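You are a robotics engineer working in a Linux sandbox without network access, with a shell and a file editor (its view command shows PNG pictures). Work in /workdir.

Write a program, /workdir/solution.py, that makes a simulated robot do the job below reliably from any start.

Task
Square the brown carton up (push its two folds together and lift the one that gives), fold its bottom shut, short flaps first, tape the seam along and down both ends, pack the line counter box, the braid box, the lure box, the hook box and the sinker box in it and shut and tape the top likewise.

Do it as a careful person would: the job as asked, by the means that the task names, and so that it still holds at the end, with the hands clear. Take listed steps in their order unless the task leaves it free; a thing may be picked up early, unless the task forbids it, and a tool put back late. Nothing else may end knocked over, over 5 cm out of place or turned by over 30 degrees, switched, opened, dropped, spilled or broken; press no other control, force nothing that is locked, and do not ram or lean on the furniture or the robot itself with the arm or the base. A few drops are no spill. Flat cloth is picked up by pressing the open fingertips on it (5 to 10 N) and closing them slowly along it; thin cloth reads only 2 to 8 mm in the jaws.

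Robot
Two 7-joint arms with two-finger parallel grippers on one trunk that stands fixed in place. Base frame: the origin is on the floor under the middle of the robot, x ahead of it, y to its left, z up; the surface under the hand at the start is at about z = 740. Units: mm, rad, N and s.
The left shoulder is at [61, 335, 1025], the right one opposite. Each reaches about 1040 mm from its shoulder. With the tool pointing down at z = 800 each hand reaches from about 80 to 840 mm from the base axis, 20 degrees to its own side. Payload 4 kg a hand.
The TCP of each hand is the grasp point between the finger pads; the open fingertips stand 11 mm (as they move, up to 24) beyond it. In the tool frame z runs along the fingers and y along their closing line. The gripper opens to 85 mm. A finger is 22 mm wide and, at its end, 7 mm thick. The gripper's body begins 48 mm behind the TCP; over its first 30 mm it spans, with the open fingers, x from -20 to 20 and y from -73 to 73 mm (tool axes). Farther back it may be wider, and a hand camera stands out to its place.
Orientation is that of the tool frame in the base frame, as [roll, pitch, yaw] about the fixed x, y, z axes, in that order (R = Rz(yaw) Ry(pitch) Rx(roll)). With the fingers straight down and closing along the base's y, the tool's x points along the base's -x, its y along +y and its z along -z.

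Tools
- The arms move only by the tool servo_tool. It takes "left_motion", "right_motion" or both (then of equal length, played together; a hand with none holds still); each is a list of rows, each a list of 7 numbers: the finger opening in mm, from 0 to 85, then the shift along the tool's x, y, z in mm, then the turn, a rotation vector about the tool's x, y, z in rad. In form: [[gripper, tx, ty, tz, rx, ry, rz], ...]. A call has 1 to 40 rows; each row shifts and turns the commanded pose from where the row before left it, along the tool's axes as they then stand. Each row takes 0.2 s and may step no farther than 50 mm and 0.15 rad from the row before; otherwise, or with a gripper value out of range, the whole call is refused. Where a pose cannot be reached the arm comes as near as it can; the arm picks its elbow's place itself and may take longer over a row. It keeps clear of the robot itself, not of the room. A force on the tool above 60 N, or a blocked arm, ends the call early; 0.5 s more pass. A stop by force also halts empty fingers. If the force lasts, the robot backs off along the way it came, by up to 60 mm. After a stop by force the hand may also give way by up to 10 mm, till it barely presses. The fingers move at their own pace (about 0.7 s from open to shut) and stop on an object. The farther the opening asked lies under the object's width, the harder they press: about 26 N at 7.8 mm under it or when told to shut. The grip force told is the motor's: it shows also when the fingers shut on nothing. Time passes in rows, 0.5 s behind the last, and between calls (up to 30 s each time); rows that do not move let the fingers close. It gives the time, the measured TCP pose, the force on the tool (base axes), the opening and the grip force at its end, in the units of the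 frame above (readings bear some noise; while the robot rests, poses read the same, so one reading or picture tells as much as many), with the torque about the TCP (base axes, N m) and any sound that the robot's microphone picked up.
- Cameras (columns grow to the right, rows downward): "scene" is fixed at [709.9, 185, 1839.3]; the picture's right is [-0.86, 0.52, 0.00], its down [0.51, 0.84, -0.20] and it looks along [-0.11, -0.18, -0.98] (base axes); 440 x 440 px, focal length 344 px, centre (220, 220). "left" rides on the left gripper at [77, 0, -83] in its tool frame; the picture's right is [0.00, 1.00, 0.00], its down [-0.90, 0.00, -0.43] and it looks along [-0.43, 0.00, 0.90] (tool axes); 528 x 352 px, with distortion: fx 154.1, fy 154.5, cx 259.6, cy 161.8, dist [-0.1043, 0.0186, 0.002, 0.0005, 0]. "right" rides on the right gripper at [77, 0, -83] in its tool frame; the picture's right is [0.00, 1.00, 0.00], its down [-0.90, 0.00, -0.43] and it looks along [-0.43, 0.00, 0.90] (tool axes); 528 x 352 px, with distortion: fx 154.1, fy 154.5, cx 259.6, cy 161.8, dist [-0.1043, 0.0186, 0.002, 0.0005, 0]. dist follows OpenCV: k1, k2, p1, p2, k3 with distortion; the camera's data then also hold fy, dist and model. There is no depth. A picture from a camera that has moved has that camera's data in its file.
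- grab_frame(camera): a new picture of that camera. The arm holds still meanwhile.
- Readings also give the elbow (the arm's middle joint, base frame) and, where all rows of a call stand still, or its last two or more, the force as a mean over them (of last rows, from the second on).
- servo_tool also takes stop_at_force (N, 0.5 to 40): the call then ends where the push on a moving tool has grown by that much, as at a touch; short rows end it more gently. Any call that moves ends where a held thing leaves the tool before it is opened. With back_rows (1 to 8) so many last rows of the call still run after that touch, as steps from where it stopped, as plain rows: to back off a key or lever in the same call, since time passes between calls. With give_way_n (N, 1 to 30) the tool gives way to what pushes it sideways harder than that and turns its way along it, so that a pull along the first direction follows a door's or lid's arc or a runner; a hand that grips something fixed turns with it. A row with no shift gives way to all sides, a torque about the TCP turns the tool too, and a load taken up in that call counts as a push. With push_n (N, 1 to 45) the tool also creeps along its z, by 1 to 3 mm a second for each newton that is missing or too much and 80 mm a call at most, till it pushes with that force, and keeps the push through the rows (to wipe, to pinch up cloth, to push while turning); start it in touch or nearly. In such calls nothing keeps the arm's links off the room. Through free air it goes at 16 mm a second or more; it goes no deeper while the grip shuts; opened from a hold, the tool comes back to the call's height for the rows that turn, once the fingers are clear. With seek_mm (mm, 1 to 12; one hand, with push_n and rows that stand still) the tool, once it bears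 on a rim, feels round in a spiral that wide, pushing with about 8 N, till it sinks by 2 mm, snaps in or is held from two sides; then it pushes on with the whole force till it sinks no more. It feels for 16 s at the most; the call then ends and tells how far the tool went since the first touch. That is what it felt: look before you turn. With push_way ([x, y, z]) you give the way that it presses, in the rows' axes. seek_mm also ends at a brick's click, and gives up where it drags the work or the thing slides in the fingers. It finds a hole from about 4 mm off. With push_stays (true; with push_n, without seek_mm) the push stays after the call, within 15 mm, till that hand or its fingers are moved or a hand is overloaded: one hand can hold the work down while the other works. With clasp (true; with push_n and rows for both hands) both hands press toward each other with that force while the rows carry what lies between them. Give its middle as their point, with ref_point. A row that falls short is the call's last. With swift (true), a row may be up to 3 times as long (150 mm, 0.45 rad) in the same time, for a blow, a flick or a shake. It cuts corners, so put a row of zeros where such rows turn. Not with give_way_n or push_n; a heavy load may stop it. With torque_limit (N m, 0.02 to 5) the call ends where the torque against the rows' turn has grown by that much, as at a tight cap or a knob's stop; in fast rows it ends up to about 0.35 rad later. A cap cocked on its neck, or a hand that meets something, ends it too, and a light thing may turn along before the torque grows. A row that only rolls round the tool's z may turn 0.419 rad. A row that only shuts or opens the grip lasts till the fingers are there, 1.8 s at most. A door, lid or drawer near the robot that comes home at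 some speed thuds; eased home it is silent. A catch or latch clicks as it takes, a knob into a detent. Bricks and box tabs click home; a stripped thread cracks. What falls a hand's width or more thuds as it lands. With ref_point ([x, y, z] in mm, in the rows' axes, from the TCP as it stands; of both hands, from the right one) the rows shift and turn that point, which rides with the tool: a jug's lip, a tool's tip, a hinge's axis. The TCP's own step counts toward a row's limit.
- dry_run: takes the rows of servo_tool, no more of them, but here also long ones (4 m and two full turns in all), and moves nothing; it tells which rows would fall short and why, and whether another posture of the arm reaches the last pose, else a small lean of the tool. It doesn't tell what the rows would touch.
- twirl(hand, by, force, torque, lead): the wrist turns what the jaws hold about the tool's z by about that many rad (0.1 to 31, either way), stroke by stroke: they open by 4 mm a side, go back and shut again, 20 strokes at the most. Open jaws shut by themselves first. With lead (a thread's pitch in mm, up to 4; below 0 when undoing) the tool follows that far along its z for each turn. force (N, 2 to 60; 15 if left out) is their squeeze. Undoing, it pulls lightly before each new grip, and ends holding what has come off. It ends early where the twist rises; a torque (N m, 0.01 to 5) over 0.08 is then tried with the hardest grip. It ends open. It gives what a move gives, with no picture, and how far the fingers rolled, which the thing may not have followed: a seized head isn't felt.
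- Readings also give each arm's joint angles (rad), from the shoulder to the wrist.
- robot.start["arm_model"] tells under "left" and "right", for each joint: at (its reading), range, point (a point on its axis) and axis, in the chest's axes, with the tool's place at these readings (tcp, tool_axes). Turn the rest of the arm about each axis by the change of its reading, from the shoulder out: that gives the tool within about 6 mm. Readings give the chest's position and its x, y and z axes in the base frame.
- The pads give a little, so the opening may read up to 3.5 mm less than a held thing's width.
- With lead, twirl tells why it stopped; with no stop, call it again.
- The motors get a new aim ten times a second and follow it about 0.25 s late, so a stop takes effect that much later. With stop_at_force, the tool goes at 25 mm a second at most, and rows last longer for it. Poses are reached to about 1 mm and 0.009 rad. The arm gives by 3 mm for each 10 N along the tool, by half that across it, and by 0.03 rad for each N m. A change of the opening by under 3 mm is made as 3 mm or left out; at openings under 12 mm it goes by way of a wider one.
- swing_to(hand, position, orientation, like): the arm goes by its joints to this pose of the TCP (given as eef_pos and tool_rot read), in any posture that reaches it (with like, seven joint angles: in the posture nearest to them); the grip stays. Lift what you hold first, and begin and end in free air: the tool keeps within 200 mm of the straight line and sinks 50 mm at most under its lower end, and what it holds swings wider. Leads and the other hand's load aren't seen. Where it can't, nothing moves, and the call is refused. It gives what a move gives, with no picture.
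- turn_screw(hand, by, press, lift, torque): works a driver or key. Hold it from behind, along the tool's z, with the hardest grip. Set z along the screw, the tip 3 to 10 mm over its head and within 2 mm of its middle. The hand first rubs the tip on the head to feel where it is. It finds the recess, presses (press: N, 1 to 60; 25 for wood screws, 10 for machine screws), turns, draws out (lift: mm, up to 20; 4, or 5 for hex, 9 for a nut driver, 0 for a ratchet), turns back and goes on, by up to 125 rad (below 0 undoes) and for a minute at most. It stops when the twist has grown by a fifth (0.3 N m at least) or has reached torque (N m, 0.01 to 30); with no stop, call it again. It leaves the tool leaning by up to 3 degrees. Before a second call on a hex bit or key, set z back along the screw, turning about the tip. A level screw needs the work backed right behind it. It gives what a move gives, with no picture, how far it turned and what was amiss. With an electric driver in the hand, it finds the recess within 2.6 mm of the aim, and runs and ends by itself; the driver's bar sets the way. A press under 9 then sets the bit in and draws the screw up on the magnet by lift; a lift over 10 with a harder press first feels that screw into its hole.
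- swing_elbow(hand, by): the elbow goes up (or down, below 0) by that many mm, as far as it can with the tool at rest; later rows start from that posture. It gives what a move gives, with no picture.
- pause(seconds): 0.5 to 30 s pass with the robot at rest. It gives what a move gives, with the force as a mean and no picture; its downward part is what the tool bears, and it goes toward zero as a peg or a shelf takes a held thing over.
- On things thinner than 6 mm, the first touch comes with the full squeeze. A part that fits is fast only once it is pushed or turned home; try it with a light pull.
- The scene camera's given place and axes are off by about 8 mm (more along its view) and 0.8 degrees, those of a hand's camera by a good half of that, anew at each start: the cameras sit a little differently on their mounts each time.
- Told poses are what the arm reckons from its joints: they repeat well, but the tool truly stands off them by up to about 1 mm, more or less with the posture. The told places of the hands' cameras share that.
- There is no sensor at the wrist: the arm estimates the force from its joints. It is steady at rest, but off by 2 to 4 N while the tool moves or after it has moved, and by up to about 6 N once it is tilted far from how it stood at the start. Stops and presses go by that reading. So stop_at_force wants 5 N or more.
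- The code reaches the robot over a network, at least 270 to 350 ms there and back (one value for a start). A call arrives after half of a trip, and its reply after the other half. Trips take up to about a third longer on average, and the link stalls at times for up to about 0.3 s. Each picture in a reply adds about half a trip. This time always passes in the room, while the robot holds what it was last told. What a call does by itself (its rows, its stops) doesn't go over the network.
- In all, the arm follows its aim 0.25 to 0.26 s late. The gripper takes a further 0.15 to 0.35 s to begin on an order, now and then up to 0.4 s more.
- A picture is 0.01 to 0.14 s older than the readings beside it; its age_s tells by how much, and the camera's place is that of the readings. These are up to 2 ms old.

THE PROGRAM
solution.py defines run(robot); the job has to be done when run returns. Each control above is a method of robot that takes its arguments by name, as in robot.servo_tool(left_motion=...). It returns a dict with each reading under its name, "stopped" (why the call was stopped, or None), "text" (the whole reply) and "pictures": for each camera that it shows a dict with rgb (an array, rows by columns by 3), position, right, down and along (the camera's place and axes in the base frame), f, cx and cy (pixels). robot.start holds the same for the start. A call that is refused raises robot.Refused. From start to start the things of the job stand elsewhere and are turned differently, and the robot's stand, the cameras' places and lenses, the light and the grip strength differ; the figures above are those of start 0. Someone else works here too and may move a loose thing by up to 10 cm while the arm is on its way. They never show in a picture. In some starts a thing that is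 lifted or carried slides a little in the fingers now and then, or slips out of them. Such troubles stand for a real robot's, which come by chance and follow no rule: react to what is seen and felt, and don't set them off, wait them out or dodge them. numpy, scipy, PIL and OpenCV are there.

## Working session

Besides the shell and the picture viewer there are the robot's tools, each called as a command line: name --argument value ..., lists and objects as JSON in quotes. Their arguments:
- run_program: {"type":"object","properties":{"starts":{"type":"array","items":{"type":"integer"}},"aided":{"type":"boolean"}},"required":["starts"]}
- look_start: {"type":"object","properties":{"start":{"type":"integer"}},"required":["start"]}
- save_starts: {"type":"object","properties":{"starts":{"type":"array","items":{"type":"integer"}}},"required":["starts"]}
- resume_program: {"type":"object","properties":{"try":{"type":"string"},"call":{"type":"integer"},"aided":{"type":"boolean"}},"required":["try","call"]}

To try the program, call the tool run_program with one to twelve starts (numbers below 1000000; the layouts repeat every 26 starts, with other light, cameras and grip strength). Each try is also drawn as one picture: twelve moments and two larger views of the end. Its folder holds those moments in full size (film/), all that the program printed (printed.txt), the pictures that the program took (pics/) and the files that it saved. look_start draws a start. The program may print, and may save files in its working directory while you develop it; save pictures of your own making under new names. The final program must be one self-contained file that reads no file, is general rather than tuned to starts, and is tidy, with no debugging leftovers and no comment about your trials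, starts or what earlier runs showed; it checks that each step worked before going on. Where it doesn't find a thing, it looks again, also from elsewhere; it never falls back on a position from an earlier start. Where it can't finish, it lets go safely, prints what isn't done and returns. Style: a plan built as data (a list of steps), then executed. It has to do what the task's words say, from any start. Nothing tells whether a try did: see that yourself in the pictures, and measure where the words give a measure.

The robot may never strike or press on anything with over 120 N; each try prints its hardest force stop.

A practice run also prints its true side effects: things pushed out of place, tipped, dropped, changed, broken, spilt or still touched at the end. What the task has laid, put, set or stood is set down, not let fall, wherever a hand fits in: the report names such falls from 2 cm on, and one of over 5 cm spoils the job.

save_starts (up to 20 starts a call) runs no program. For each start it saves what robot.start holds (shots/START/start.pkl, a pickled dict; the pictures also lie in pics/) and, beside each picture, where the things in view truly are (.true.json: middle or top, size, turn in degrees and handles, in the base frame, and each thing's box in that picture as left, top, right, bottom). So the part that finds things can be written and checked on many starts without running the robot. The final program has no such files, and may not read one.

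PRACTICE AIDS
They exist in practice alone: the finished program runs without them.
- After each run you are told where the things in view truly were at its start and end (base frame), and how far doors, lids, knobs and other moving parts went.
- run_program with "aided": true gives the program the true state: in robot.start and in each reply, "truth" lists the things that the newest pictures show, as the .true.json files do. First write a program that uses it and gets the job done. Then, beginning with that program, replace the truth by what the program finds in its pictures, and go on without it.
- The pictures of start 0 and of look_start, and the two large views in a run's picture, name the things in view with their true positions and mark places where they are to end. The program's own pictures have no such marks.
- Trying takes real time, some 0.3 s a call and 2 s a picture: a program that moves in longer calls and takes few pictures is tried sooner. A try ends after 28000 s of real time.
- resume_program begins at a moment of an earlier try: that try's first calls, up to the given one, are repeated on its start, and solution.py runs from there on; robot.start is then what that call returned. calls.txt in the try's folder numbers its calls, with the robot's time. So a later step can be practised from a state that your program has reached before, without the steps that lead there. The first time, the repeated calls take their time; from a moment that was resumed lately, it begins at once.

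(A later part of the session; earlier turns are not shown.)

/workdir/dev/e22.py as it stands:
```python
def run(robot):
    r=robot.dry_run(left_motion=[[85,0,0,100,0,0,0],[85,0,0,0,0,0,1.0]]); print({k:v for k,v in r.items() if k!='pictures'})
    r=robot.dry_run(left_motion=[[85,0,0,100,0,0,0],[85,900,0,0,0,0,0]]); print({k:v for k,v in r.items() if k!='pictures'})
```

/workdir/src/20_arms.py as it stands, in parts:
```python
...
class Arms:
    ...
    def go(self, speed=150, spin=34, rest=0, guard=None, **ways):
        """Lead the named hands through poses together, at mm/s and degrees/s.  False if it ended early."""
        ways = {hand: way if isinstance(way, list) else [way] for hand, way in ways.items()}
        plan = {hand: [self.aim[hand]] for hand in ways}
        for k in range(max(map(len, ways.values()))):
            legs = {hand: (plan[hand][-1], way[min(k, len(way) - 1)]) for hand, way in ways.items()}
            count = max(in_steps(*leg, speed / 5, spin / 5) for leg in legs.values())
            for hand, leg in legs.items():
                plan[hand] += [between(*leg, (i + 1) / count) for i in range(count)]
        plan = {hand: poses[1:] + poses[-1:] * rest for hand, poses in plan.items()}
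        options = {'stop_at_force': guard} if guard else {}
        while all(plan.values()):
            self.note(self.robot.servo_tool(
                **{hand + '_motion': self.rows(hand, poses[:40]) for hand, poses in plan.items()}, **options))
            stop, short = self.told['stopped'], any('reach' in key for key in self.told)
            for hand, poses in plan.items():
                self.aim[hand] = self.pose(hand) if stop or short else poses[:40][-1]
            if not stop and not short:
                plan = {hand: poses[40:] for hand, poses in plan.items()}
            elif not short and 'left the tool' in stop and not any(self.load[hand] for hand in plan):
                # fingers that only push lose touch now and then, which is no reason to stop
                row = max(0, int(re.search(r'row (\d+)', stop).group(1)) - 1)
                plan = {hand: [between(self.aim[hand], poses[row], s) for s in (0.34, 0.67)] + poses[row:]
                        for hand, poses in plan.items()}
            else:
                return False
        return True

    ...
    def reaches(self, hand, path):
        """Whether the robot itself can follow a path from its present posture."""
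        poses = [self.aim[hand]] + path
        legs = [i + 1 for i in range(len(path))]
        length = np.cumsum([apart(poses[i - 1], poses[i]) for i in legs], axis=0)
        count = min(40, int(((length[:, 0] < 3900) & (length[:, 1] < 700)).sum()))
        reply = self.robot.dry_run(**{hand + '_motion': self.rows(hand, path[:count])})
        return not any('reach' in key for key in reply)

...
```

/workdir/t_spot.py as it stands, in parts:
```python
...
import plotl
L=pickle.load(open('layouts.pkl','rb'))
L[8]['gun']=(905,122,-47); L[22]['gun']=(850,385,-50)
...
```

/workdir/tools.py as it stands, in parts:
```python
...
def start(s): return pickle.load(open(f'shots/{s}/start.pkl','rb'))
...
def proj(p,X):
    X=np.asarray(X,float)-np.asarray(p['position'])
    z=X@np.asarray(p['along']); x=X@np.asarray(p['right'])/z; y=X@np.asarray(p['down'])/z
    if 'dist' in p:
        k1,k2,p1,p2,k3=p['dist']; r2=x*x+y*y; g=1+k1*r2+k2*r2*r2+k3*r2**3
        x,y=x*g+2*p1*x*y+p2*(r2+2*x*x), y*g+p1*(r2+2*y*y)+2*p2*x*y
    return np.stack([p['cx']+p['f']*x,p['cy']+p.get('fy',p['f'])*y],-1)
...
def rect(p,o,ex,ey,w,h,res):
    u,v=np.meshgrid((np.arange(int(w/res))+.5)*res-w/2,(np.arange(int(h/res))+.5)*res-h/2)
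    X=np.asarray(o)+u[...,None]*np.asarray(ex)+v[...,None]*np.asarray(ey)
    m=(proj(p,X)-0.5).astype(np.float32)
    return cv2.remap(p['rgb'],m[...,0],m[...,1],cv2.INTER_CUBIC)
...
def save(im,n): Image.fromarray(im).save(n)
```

```bash
cd /workdir && python3 - <<'E'
import re
s=open('src/20_arms.py').read()
s=s.replace("return not any('reach' in key for key in reply)","return 'would fall short: row' not in reply['text']").replace("any('reach' in key for key in self.told)","'out of reach' in self.told['text']")
open('src/20_arms.py','w').write(s)
from tools import *
import pickle
L=pickle.load(open('layouts.pkl','rb'))
best=[]
for s in range(26):
    l=L[s]; a=np.radians(l['yaw']); c=np.r_[l['o']+185*np.array([np.cos(a),np.sin(a)]),750]
    for h in('left','right'):
        p=start(s)['pictures'][h]; uv=proj(p,c); best.append((np.linalg.norm(uv-[264,90]),s,h))
best.sort(); print(best[:4])
ims=[]
for _,s,h in best[:2]:
    l=L[s]; a=np.radians(l['yaw']); e=np.array([np.cos(a),np.sin(a),0]); n=np.array([-e[1],e[0],0])
    im=rect(start(s)['pictures'][h],np.r_[l['o'],750]+185*e,e,-n,440,320,0.5).copy()
    for x in (0,220,370): cv2.line(im,(int((x+35)*2),0),(int((x+35)*2),40),(0,255,0),1)
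    for y in (-127,-51,51,127): cv2.line(im,(0,int((160-y)*2)),(50,int((160-y)*2)),(0,255,0),1)
    ims.append(im)
save(np.hstack(ims),'v/a.png')
E
ls runs/00[4-7]*/pics | head -40
```

```text
[(np.float64(82.49848707859982), 9, 'left'), (np.float64(85.04288775070982), 23, 'left'), (np.float64(93.25894366124052), 4, 'left'), (np.float64(95.0776069606199), 6, 'left')]
runs/004_start4/pics:
000_left.json
000_left.png
000_right.json
000_right.png
000_scene.json
000_scene.png
003_left.json
003_left.png
008_left.json
008_left.png
012_left.json
012_left.png

runs/005_start4/pics:
000_left.json
000_left.png
000_right.json
000_right.png
000_scene.json
000_scene.png
004_left.json
004_left.png
007_left.json
007_left.png
009_left.json
009_left.png
012_left.json
012_left.png

runs/006_start4/pics:
000_left.json
000_left.png
000_right.json
000_right.png
000_scene.json
000_scene.png
004_left.json
004_left.png
006_left.json
```

View /workdir/v/a.png

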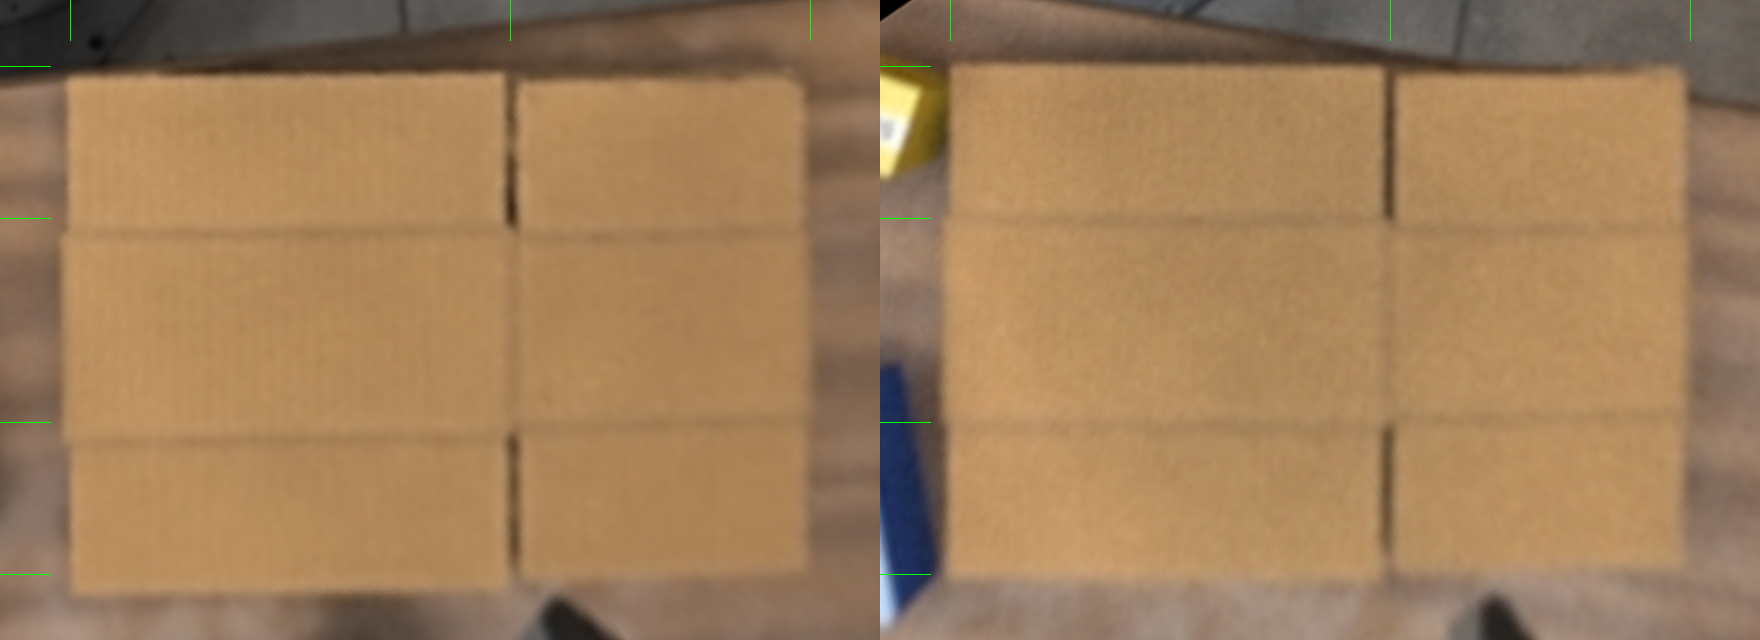

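```bash
cd /workdir; ls; ls dev src; wc -l src/* dev/*.py *.py
```

```text
__pycache__
build.sh
dev
g1.py
layouts.pkl
mont.py
pics
plotl.py
runs
shots
solution.py
src
start0
t_flat.py
t_lines.py
t_spot.py
tools.py
v
dev:
core.py
e1.py
e10.py
e11.py
e12.py
e13.py
e14.py
e15.py
e16.py
e17.py
e18.py
e19.py
e2.py
e20.py
e21.py
e22.py
e3.py
e4.py
e5.py
e6.py
e7.py
e8.py
e9.py
gun.py
mot0.py
pack.py
spy.py
sq.py

src:
10_geometry.py
20_arms.py
  127 src/10_geometry.py
  269 src/20_arms.py
   87 dev/core.py
    9 dev/e1.py
   16 dev/e10.py
   18 dev/e11.py
   16 dev/e12.py
   18 dev/e13.py
   17 dev/e14.py
   16 dev/e15.py
   18 dev/e16.py
    5 dev/e17.py
   26 dev/e18.py
   14 dev/e19.py
   24 dev/e2.py
    8 dev/e20.py
   22 dev/e21.py
    3 dev/e22.py
   31 dev/e3.py
   24 dev/e4.py
   22 dev/e5.py
   24 dev/e6.py
   31 dev/e7.py
   42 dev/e8.py
   34 dev/e9.py
    8 dev/gun.py
  110 dev/mot0.py
   35 dev/pack.py
   10 dev/spy.py
   31 dev/sq.py
   34 g1.py
   11 mont.py
   25 plotl.py
  265 solution.py
   28 t_flat.py
   32 t_lines.py
   34 t_spot.py
   37 tools.py
 1581 total
```

```bash
cd /workdir; cat src/10_geometry.py src/20_arms.py
```

```text
"""Square a flat carton, shut and tape its bottom, pack five boxes and shut and tape its top.

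Lengths are in mm, angles in degrees unless they are joint angles, and poses are 4 x 4
matrices in the base frame.  The job is the list PLAN at the end of this file.
"""
import itertools
import re

import cv2
import numpy as np
from scipy.spatial.transform import Rotation

HANDS = ('left', 'right')
TABLE = 740.0
X, Y, Z = np.eye(3)


class Trouble(Exception):
    """A step could not be done."""


# ---------------------------------------------------------------- geometry

def vec(*values):
    return np.array(values, float)


def unit(v):
    return np.asarray(v, float) / np.linalg.norm(v)


def sin(degrees):
    return np.sin(np.radians(degrees))


def cos(degrees):
    return np.cos(np.radians(degrees))


def from_rotvec(v):
    return cv2.Rodrigues(np.asarray(v, float))[0]


def to_rotvec(R):
    return Rotation.from_matrix(R).as_rotvec()


def turn(axis, degrees):
    return from_rotvec(axis * np.radians(degrees))


def frame(z, x):
    """The rotation whose z axis is z and whose x axis is as near to x as it can be."""
    z = unit(z)
    x = unit(x - z * (x @ z))
    return np.column_stack([x, np.cross(z, x), z])


def pose(place=(0, 0, 0), rotation=np.eye(3)):
    M = np.eye(4)
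    M[:3, :3], M[:3, 3] = rotation, place
    return M


def upright(x, y, z, yaw):
    return pose((x, y, z), turn(Z, yaw))


def yaw_of(M):
    return np.degrees(np.arctan2(M[1, 0], M[0, 0]))


def inverse(M):
    return pose(-M[:3, :3].T @ M[:3, 3], M[:3, :3].T)


def apply(M, points):
    return np.asarray(points, float) @ M[:3, :3].T + M[:3, 3]


def raised(M, height):
    return pose(M[:3, 3] + height * Z, M[:3, :3])


def between(A, B, share):
    step = to_rotvec(A[:3, :3].T @ B[:3, :3])
    return pose(A[:3, 3] + share * (B[:3, 3] - A[:3, 3]), A[:3, :3] @ from_rotvec(share * step))


def apart(A, B):
    """Distance and angle between two poses."""
    angle = np.linalg.norm(to_rotvec(A[:3, :3].T @ B[:3, :3]))
    return np.linalg.norm(B[:3, 3] - A[:3, 3]), np.degrees(angle)


def in_steps(A, B, shift, angle):
    """How many steps of at most this shift and angle lead from A to B."""
    distance, turned = apart(A, B)
    return int(max(1, np.ceil(max(distance / shift, turned / angle) - 1e-6)))


def block(M, x, y, z):
    """A cuboid that spans these ranges in the frame M, as its middle's pose and half sizes."""
    low, high = np.array([x, y, z], float).T
    return M @ pose((low + high) / 2), np.abs(high - low) / 2


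def rod(a, b, radius):
    M = pose(a, frame(b - a, vec(0.1, 0.2, 1)))
    return block(M, (-radius, radius), (-radius, radius), (0, np.linalg.norm(b - a)))


def distances(points, blocks):
    """Each point's distance from the nearest block, below 0 inside one."""
    nearest = np.full(len(points), 999.0)
    for M, half in blocks:
        out = np.abs((points - M[:3, 3]) @ M[:3, :3]) - half
        nearest = np.minimum(nearest, np.linalg.norm(np.maximum(out, 0), axis=1) + np.minimum(out.max(1), 0))
    return nearest


def outline(blocks, count=7):
    """Points along the edges of blocks."""
    steps = np.linspace(-1, 1, count)
    edges = np.array([np.roll((t, a, b), k) for t in steps for a in (-1, 1) for b in (-1, 1) for k in range(3)])
    return np.concatenate([apply(M, edges * half) for M, half in blocks] + [np.empty((0, 3))])


# ---------------------------------------------------------------- the arms

WRIST = 309.5                 # from the wrist's centre to the TCP
LENS = vec(77, 0, -83)        # the hand camera in the tool frame
DOWN = frame(-Z, X)


def tip(opening):
    """How far the fingertips stand beyond the TCP."""
    return 24 - 57 * (1 - np.sqrt(1 - (opening / 114 - 0.11) ** 2))


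def hand_at(place, rotation, point):
    """The tool pose that brings this point of the hand to a place."""
    return pose(place - rotation @ np.asarray(point, float), rotation)


def hand_on(place, normal, rotation, opening=0):
    """The tool pose in which the fingertips' nearest edge touches a surface."""
    stand_off = 11 * abs(normal @ rotation[:, 0]) + (opening / 2 + 7) * abs(normal @ rotation[:, 1])
    return hand_at(place + stand_off * normal, rotation, (0, 0, tip(opening)))


def camera_at(place, target, up=Z):
    return hand_at(place, frame(target - place, up), LENS)


def hand_points(opening):
    """Points on the hand's outline in the tool frame."""
    half, end = opening / 2, tip(opening)
    lower, upper = min(half + 33, 73), 63 + opening / 9
    finger = [(11, half, end), (11, half + 7, end), (11, half + 8, 5), (11, half + 9, -12), (18, half + 12, -18),
              (18, lower, -21), (18, (lower + upper) / 2, -50), (18, upper, -78), (20, 15, -48)]
    fittings = [(88, 13, -82), (99, 13, -100), (-56, 22, -80), (-56, 22, -116), (84, 47, -140), (84, 47, -162)]
    return np.array([(sx * x, sy * y, z) for x, y, z in finger for sx in (1, -1) for sy in (1, -1)]
                    + [(x, sy * y, z) for x, y, z in fittings for sy in (1, -1)]
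                    + [(39 * cos(a), 39 * sin(a), -s) for s in range(100, 290, 30) for a in range(0, 360, 45)], float)


class Chain:
    """Kinematics of one arm."""

    def __init__(self, start, hand):
        model = start['arm_model'][hand]
        chest = pose(start['chest position'], np.array(start['chest axes']).T)
        self.zero = np.array(model['at'])
        self.low, self.high = np.array(model['range']).T
        self.points = apply(chest, model['point'])
        self.axes = np.array([chest[:3, :3] @ unit(axis) for axis in model['axis']])
        x, _, z = np.array(model['tool_axes'])
        self.tool = chest @ pose(model['tcp'], frame(z, x))
        self.shoulder = self.points[1]

    def forward(self, q):
        """The tool's pose, and each joint's place and axis."""
        R, shift = np.eye(3), np.zeros(3)
        points, axes = np.empty((7, 3)), np.empty((7, 3))
        for i in range(7):
            points[i], axes[i] = R @ self.points[i] + shift, R @ self.axes[i]
            R = R @ from_rotvec(self.axes[i] * (q[i] - self.zero[i]))
            shift = points[i] - R @ self.points[i]
        return pose(shift, R) @ self.tool, points, axes

    def solve(self, goal, q, rounds, centring=0.0):
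        """Joint angles near q that reach the goal, or None."""
        low, high = self.low + 0.03, self.high - 0.03
        for k in range(rounds):
            M, points, axes = self.forward(q)
            error = np.r_[(goal[:3, 3] - M[:3, 3]) / 300, to_rotvec(goal[:3, :3] @ M[:3, :3].T)]
            if np.linalg.norm(error) < 1e-3 and (k > 8 or not centring):
                break
            J = np.vstack([np.cross(axes, M[:3, 3] - points).T / 300, axes.T])
            pull = -centring * ((2 * q - low - high) / (high - low)) ** 5 * (np.arange(7) != 3)
            for _ in range(2):
                step = pull + J.T @ np.linalg.solve(J @ J.T + 1e-3 * np.eye(6), error - J @ pull)
                stuck = ((q >= high) & (step > 0)) | ((q <= low) & (step < 0))
                if not stuck.any():
                    break
                J = J * ~stuck
            q = np.clip(q + step * min(1, 0.4 / (np.abs(step).max() + 1e-9)), low, high)
        return q if np.linalg.norm(error) < 7e-3 else None

    def follow(self, path, q):
        """The postures along a path, or None where it leaves the arm's reach."""
        track = [q]
        for A, B in zip(path, path[1:]):
            count = in_steps(A, B, 60, 18)
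            for i in range(count):
                q = self.solve(between(A, B, (i + 1) / count), q, 16)
                if q is None:
                    return None
                track.append(q)
        return np.array(track)

    def ease(self, track):
        """A mark for postures: high for joints far from their ends and an elbow held up."""
        room = np.minimum(track - self.low, self.high - track).min()
        elbow = min(self.forward(q)[1][3, 2] for q in track[::3])
        return min(room, 0.35) + (min(elbow, 1250) - 1250) / 1000

    def postures(self, path, now):
        """Postures at the start of a path from which it can be followed, the best first."""
        seeds = [vec(a, 0.8, -a, 1.2, b, c, d) for a in (-0.5, 0.5) for b, c in ((0, 1), (0, -1), (1.8, 1), (-1.8, 1))
                 for d in (-1.8, 1.8)]
        found = []
        for seed in [now] + seeds:
            q = self.solve(path[0], seed, 60, centring=0.1)
            if q is not None and q[1] > -0.3 and all(np.abs(q - other).max() > 0.3 for _, other in found):
                track = self.follow(path, q)
                if track is not None:
                    found.append((self.ease(track) - 0.02 * np.abs(q - now).max(), q))
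        return [q for _, q in sorted(found, key=lambda item: -item[0])]

    def spare_reach(self, *poses):
        """How much farther the arm could stretch at the worst of these tool poses."""
        return min(728 - np.linalg.norm(M[:3, 3] - WRIST * M[:3, 2] - self.shoulder) for M in poses)


class Arms:
    """Moves the two arms and keeps what they last told."""

    def __init__(self, robot, obstacles):
        self.robot, self.obstacles = robot, obstacles
        self.chain = {hand: Chain(robot.start, hand) for hand in HANDS}
        self.told = robot.start
        self.aim = {hand: self.pose(hand) for hand in HANDS}
        self.opening = dict.fromkeys(HANDS, 85)
        self.load = dict.fromkeys(HANDS, ())      # blocks in the tool frame of what each hand carries
        self.heard = ''

    def pose(self, hand):
        return pose(self.told[hand + '_eef_pos'], Rotation.from_euler('xyz', self.told[hand + '_tool_rot']).as_matrix())

    def joints(self, hand):
        return np.array(self.told[hand + '_joint angles'])

    def force(self, hand):
        return np.array(self.told[hand + '_force'])

    def width(self, hand):
        return self.told[hand + '_grip_width']

    def body(self, hand):
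        """Blocks that hold the arm, its hand and its load."""
        M, joints = self.pose(hand), self.chain[hand].forward(self.joints(hand))[1]
        half = self.width(hand) / 2
        return [rod(joints[1], joints[3], 55), rod(joints[3], joints[5], 50),
                block(M, (-45, 45), (-45, 45), (-WRIST - 45, -80)), block(M, (-56, 99), (-30, 30), (-162, -85)),
                block(M, (-20, 20), (-72, 72), (-85, -15)),
                block(M, (-11, 11), (half, half + 9), (-15, 22)), block(M, (-11, 11), (-half - 9, -half), (-15, 22)),
                *[(M @ B, size) for B, size in self.load[hand]]]

    def note(self, reply):
        self.told = reply
        self.heard += ''.join(re.findall(r'heard:(.*)', reply['text']))

    def wait(self, seconds):
        for left in np.arange(seconds, 0, -30):
            self.note(self.robot.pause(seconds=float(min(left, 30))))

    def rows(self, hand, poses):
        steps = [inverse(A) @ B for A, B in zip([self.aim[hand]] + poses, poses)]
        return [[float(v) for v in (self.opening[hand], *S[:3, 3], *to_rotvec(S[:3, :3]))] for S in steps]

    def go(self, speed=150, spin=34, rest=0, guard=None, **ways):
        """Lead the named hands through poses together, at mm/s and degrees/s.  False if it ended early."""
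        ways = {hand: way if isinstance(way, list) else [way] for hand, way in ways.items()}
        plan = {hand: [self.aim[hand]] for hand in ways}
        for k in range(max(map(len, ways.values()))):
            legs = {hand: (plan[hand][-1], way[min(k, len(way) - 1)]) for hand, way in ways.items()}
            count = max(in_steps(*leg, speed / 5, spin / 5) for leg in legs.values())
            for hand, leg in legs.items():
                plan[hand] += [between(*leg, (i + 1) / count) for i in range(count)]
        plan = {hand: poses[1:] + poses[-1:] * rest for hand, poses in plan.items()}
        options = {'stop_at_force': guard} if guard else {}
        while all(plan.values()):
            self.note(self.robot.servo_tool(
                **{hand + '_motion': self.rows(hand, poses[:40]) for hand, poses in plan.items()}, **options))
            stop, short = self.told['stopped'], 'out of reach' in self.told['text']
            for hand, poses in plan.items():
                self.aim[hand] = self.pose(hand) if stop or short else poses[:40][-1]
            if not stop and not short:
                plan = {hand: poses[40:] for hand, poses in plan.items()}
            elif not short and 'left the tool' in stop and not any(self.load[hand] for hand in plan):
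                # fingers that only push lose touch now and then, which is no reason to stop
                row = max(0, int(re.search(r'row (\d+)', stop).group(1)) - 1)
                plan = {hand: [between(self.aim[hand], poses[row], s) for s in (0.34, 0.67)] + poses[row:]
                        for hand, poses in plan.items()}
            else:
                return False
        return True

    def move(self, **how):
        """As go, for a move that has to run to its end."""
        if not self.go(**how):
            raise Trouble('a move ended early (%s)' % (self.told['stopped'] or 'out of reach'))

    def grip(self, **openings):
        self.opening.update(openings)
        self.go(rest=4, **{hand: self.aim[hand] for hand in openings})

    def reaches(self, hand, path):
        """Whether the robot itself can follow a path from its present posture."""
        poses = [self.aim[hand]] + path
        legs = [i + 1 for i in range(len(path))]
        length = np.cumsum([apart(poses[i - 1], poses[i]) for i in legs], axis=0)
        count = min(40, int(((length[:, 0] < 3900) & (length[:, 1] < 700)).sum()))
        reply = self.robot.dry_run(**{hand + '_motion': self.rows(hand, path[:count])})
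        return 'would fall short: row' not in reply['text']

    def clear(self, hand, track):
        """Whether arm, hand and load keep off everything in these postures, as far as the two ends do."""
        blocks = self.obstacles() + self.body(HANDS[1 - HANDS.index(hand)])
        shape = np.vstack([hand_points(self.opening[hand]), outline(self.load[hand], 4)])
        room = []
        for q in track:
            M, joints, _ = self.chain[hand].forward(q)
            arm = np.vstack([np.linspace(joints[2], joints[3], 4), np.linspace(joints[3], joints[5], 7)])
            room.append(min(distances(apply(M, shape), blocks).min(), distances(arm, blocks).min() - 48))
        return min(room) >= min(25, room[0] - 3, max(room[-1] - 3, 0))

    def travel(self, hand, path, by=()):
        """Bring a hand through free air to the start of a path, in a posture that suits all of the path."""
        goal = path[0]
        if self.glide(hand, path, by) or self.swing(hand, path):
            return
        for lead in ([raised(goal, 90)], *([M] for M in by)):
            if self.swing(hand, lead + path) and self.glide(hand, path, ()):
                return
        for M in (raised(self.aim[hand], 90), *by):
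            if (self.glide(hand, [M], (), -1) or self.swing(hand, [M])) and self.swing(hand, path):
                return
        if not self.glide(hand, path, by, -1):
            raise Trouble('the %s arm finds no way to %s' % (hand, goal[:3, 3].round()))

    def glide(self, hand, path, by, ease=0.1):
        """Go to the start of a path in the present posture, if that is good for it."""
        chain, start, goal = self.chain[hand], self.aim[hand], path[0]
        top = max(start[2, 3], goal[2, 3])
        over = [[raised(M, top + extra - M[2, 3]) for M in (start, goal)] for extra in (0, 60, 130)]
        for via in ([], *over, *([M] for M in by)):
            lead = chain.follow([start] + via + [goal], self.joints(hand))
            if lead is None or not self.clear(hand, lead):
                continue
            rest = chain.follow(path, lead[-1])
            if rest is not None and chain.ease(rest) > ease and self.reaches(hand, via + path):
                return self.go(**{hand: via + [goal]}, speed=220, spin=40)
        return False

    def swing(self, hand, path):
        """Go to the start of a path by the joints, into a posture that is good for it."""
        goal = path[0]
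        for q in self.chain[hand].postures(path, self.joints(hand))[:4]:
            if not self.clear(hand, np.linspace(self.joints(hand), q, 25)):
                continue
            try:
                self.note(self.robot.swing_to(
                    hand=hand, position=goal[:3, 3].tolist(), like=q.tolist(),
                    orientation=Rotation.from_matrix(goal[:3, :3]).as_euler('xyz').tolist()))
            except self.robot.Refused:
                continue
            self.aim[hand] = self.pose(hand) if self.told['stopped'] else goal
            if self.told['stopped']:
                return False
            if self.reaches(hand, path):
                return True
        return False
```

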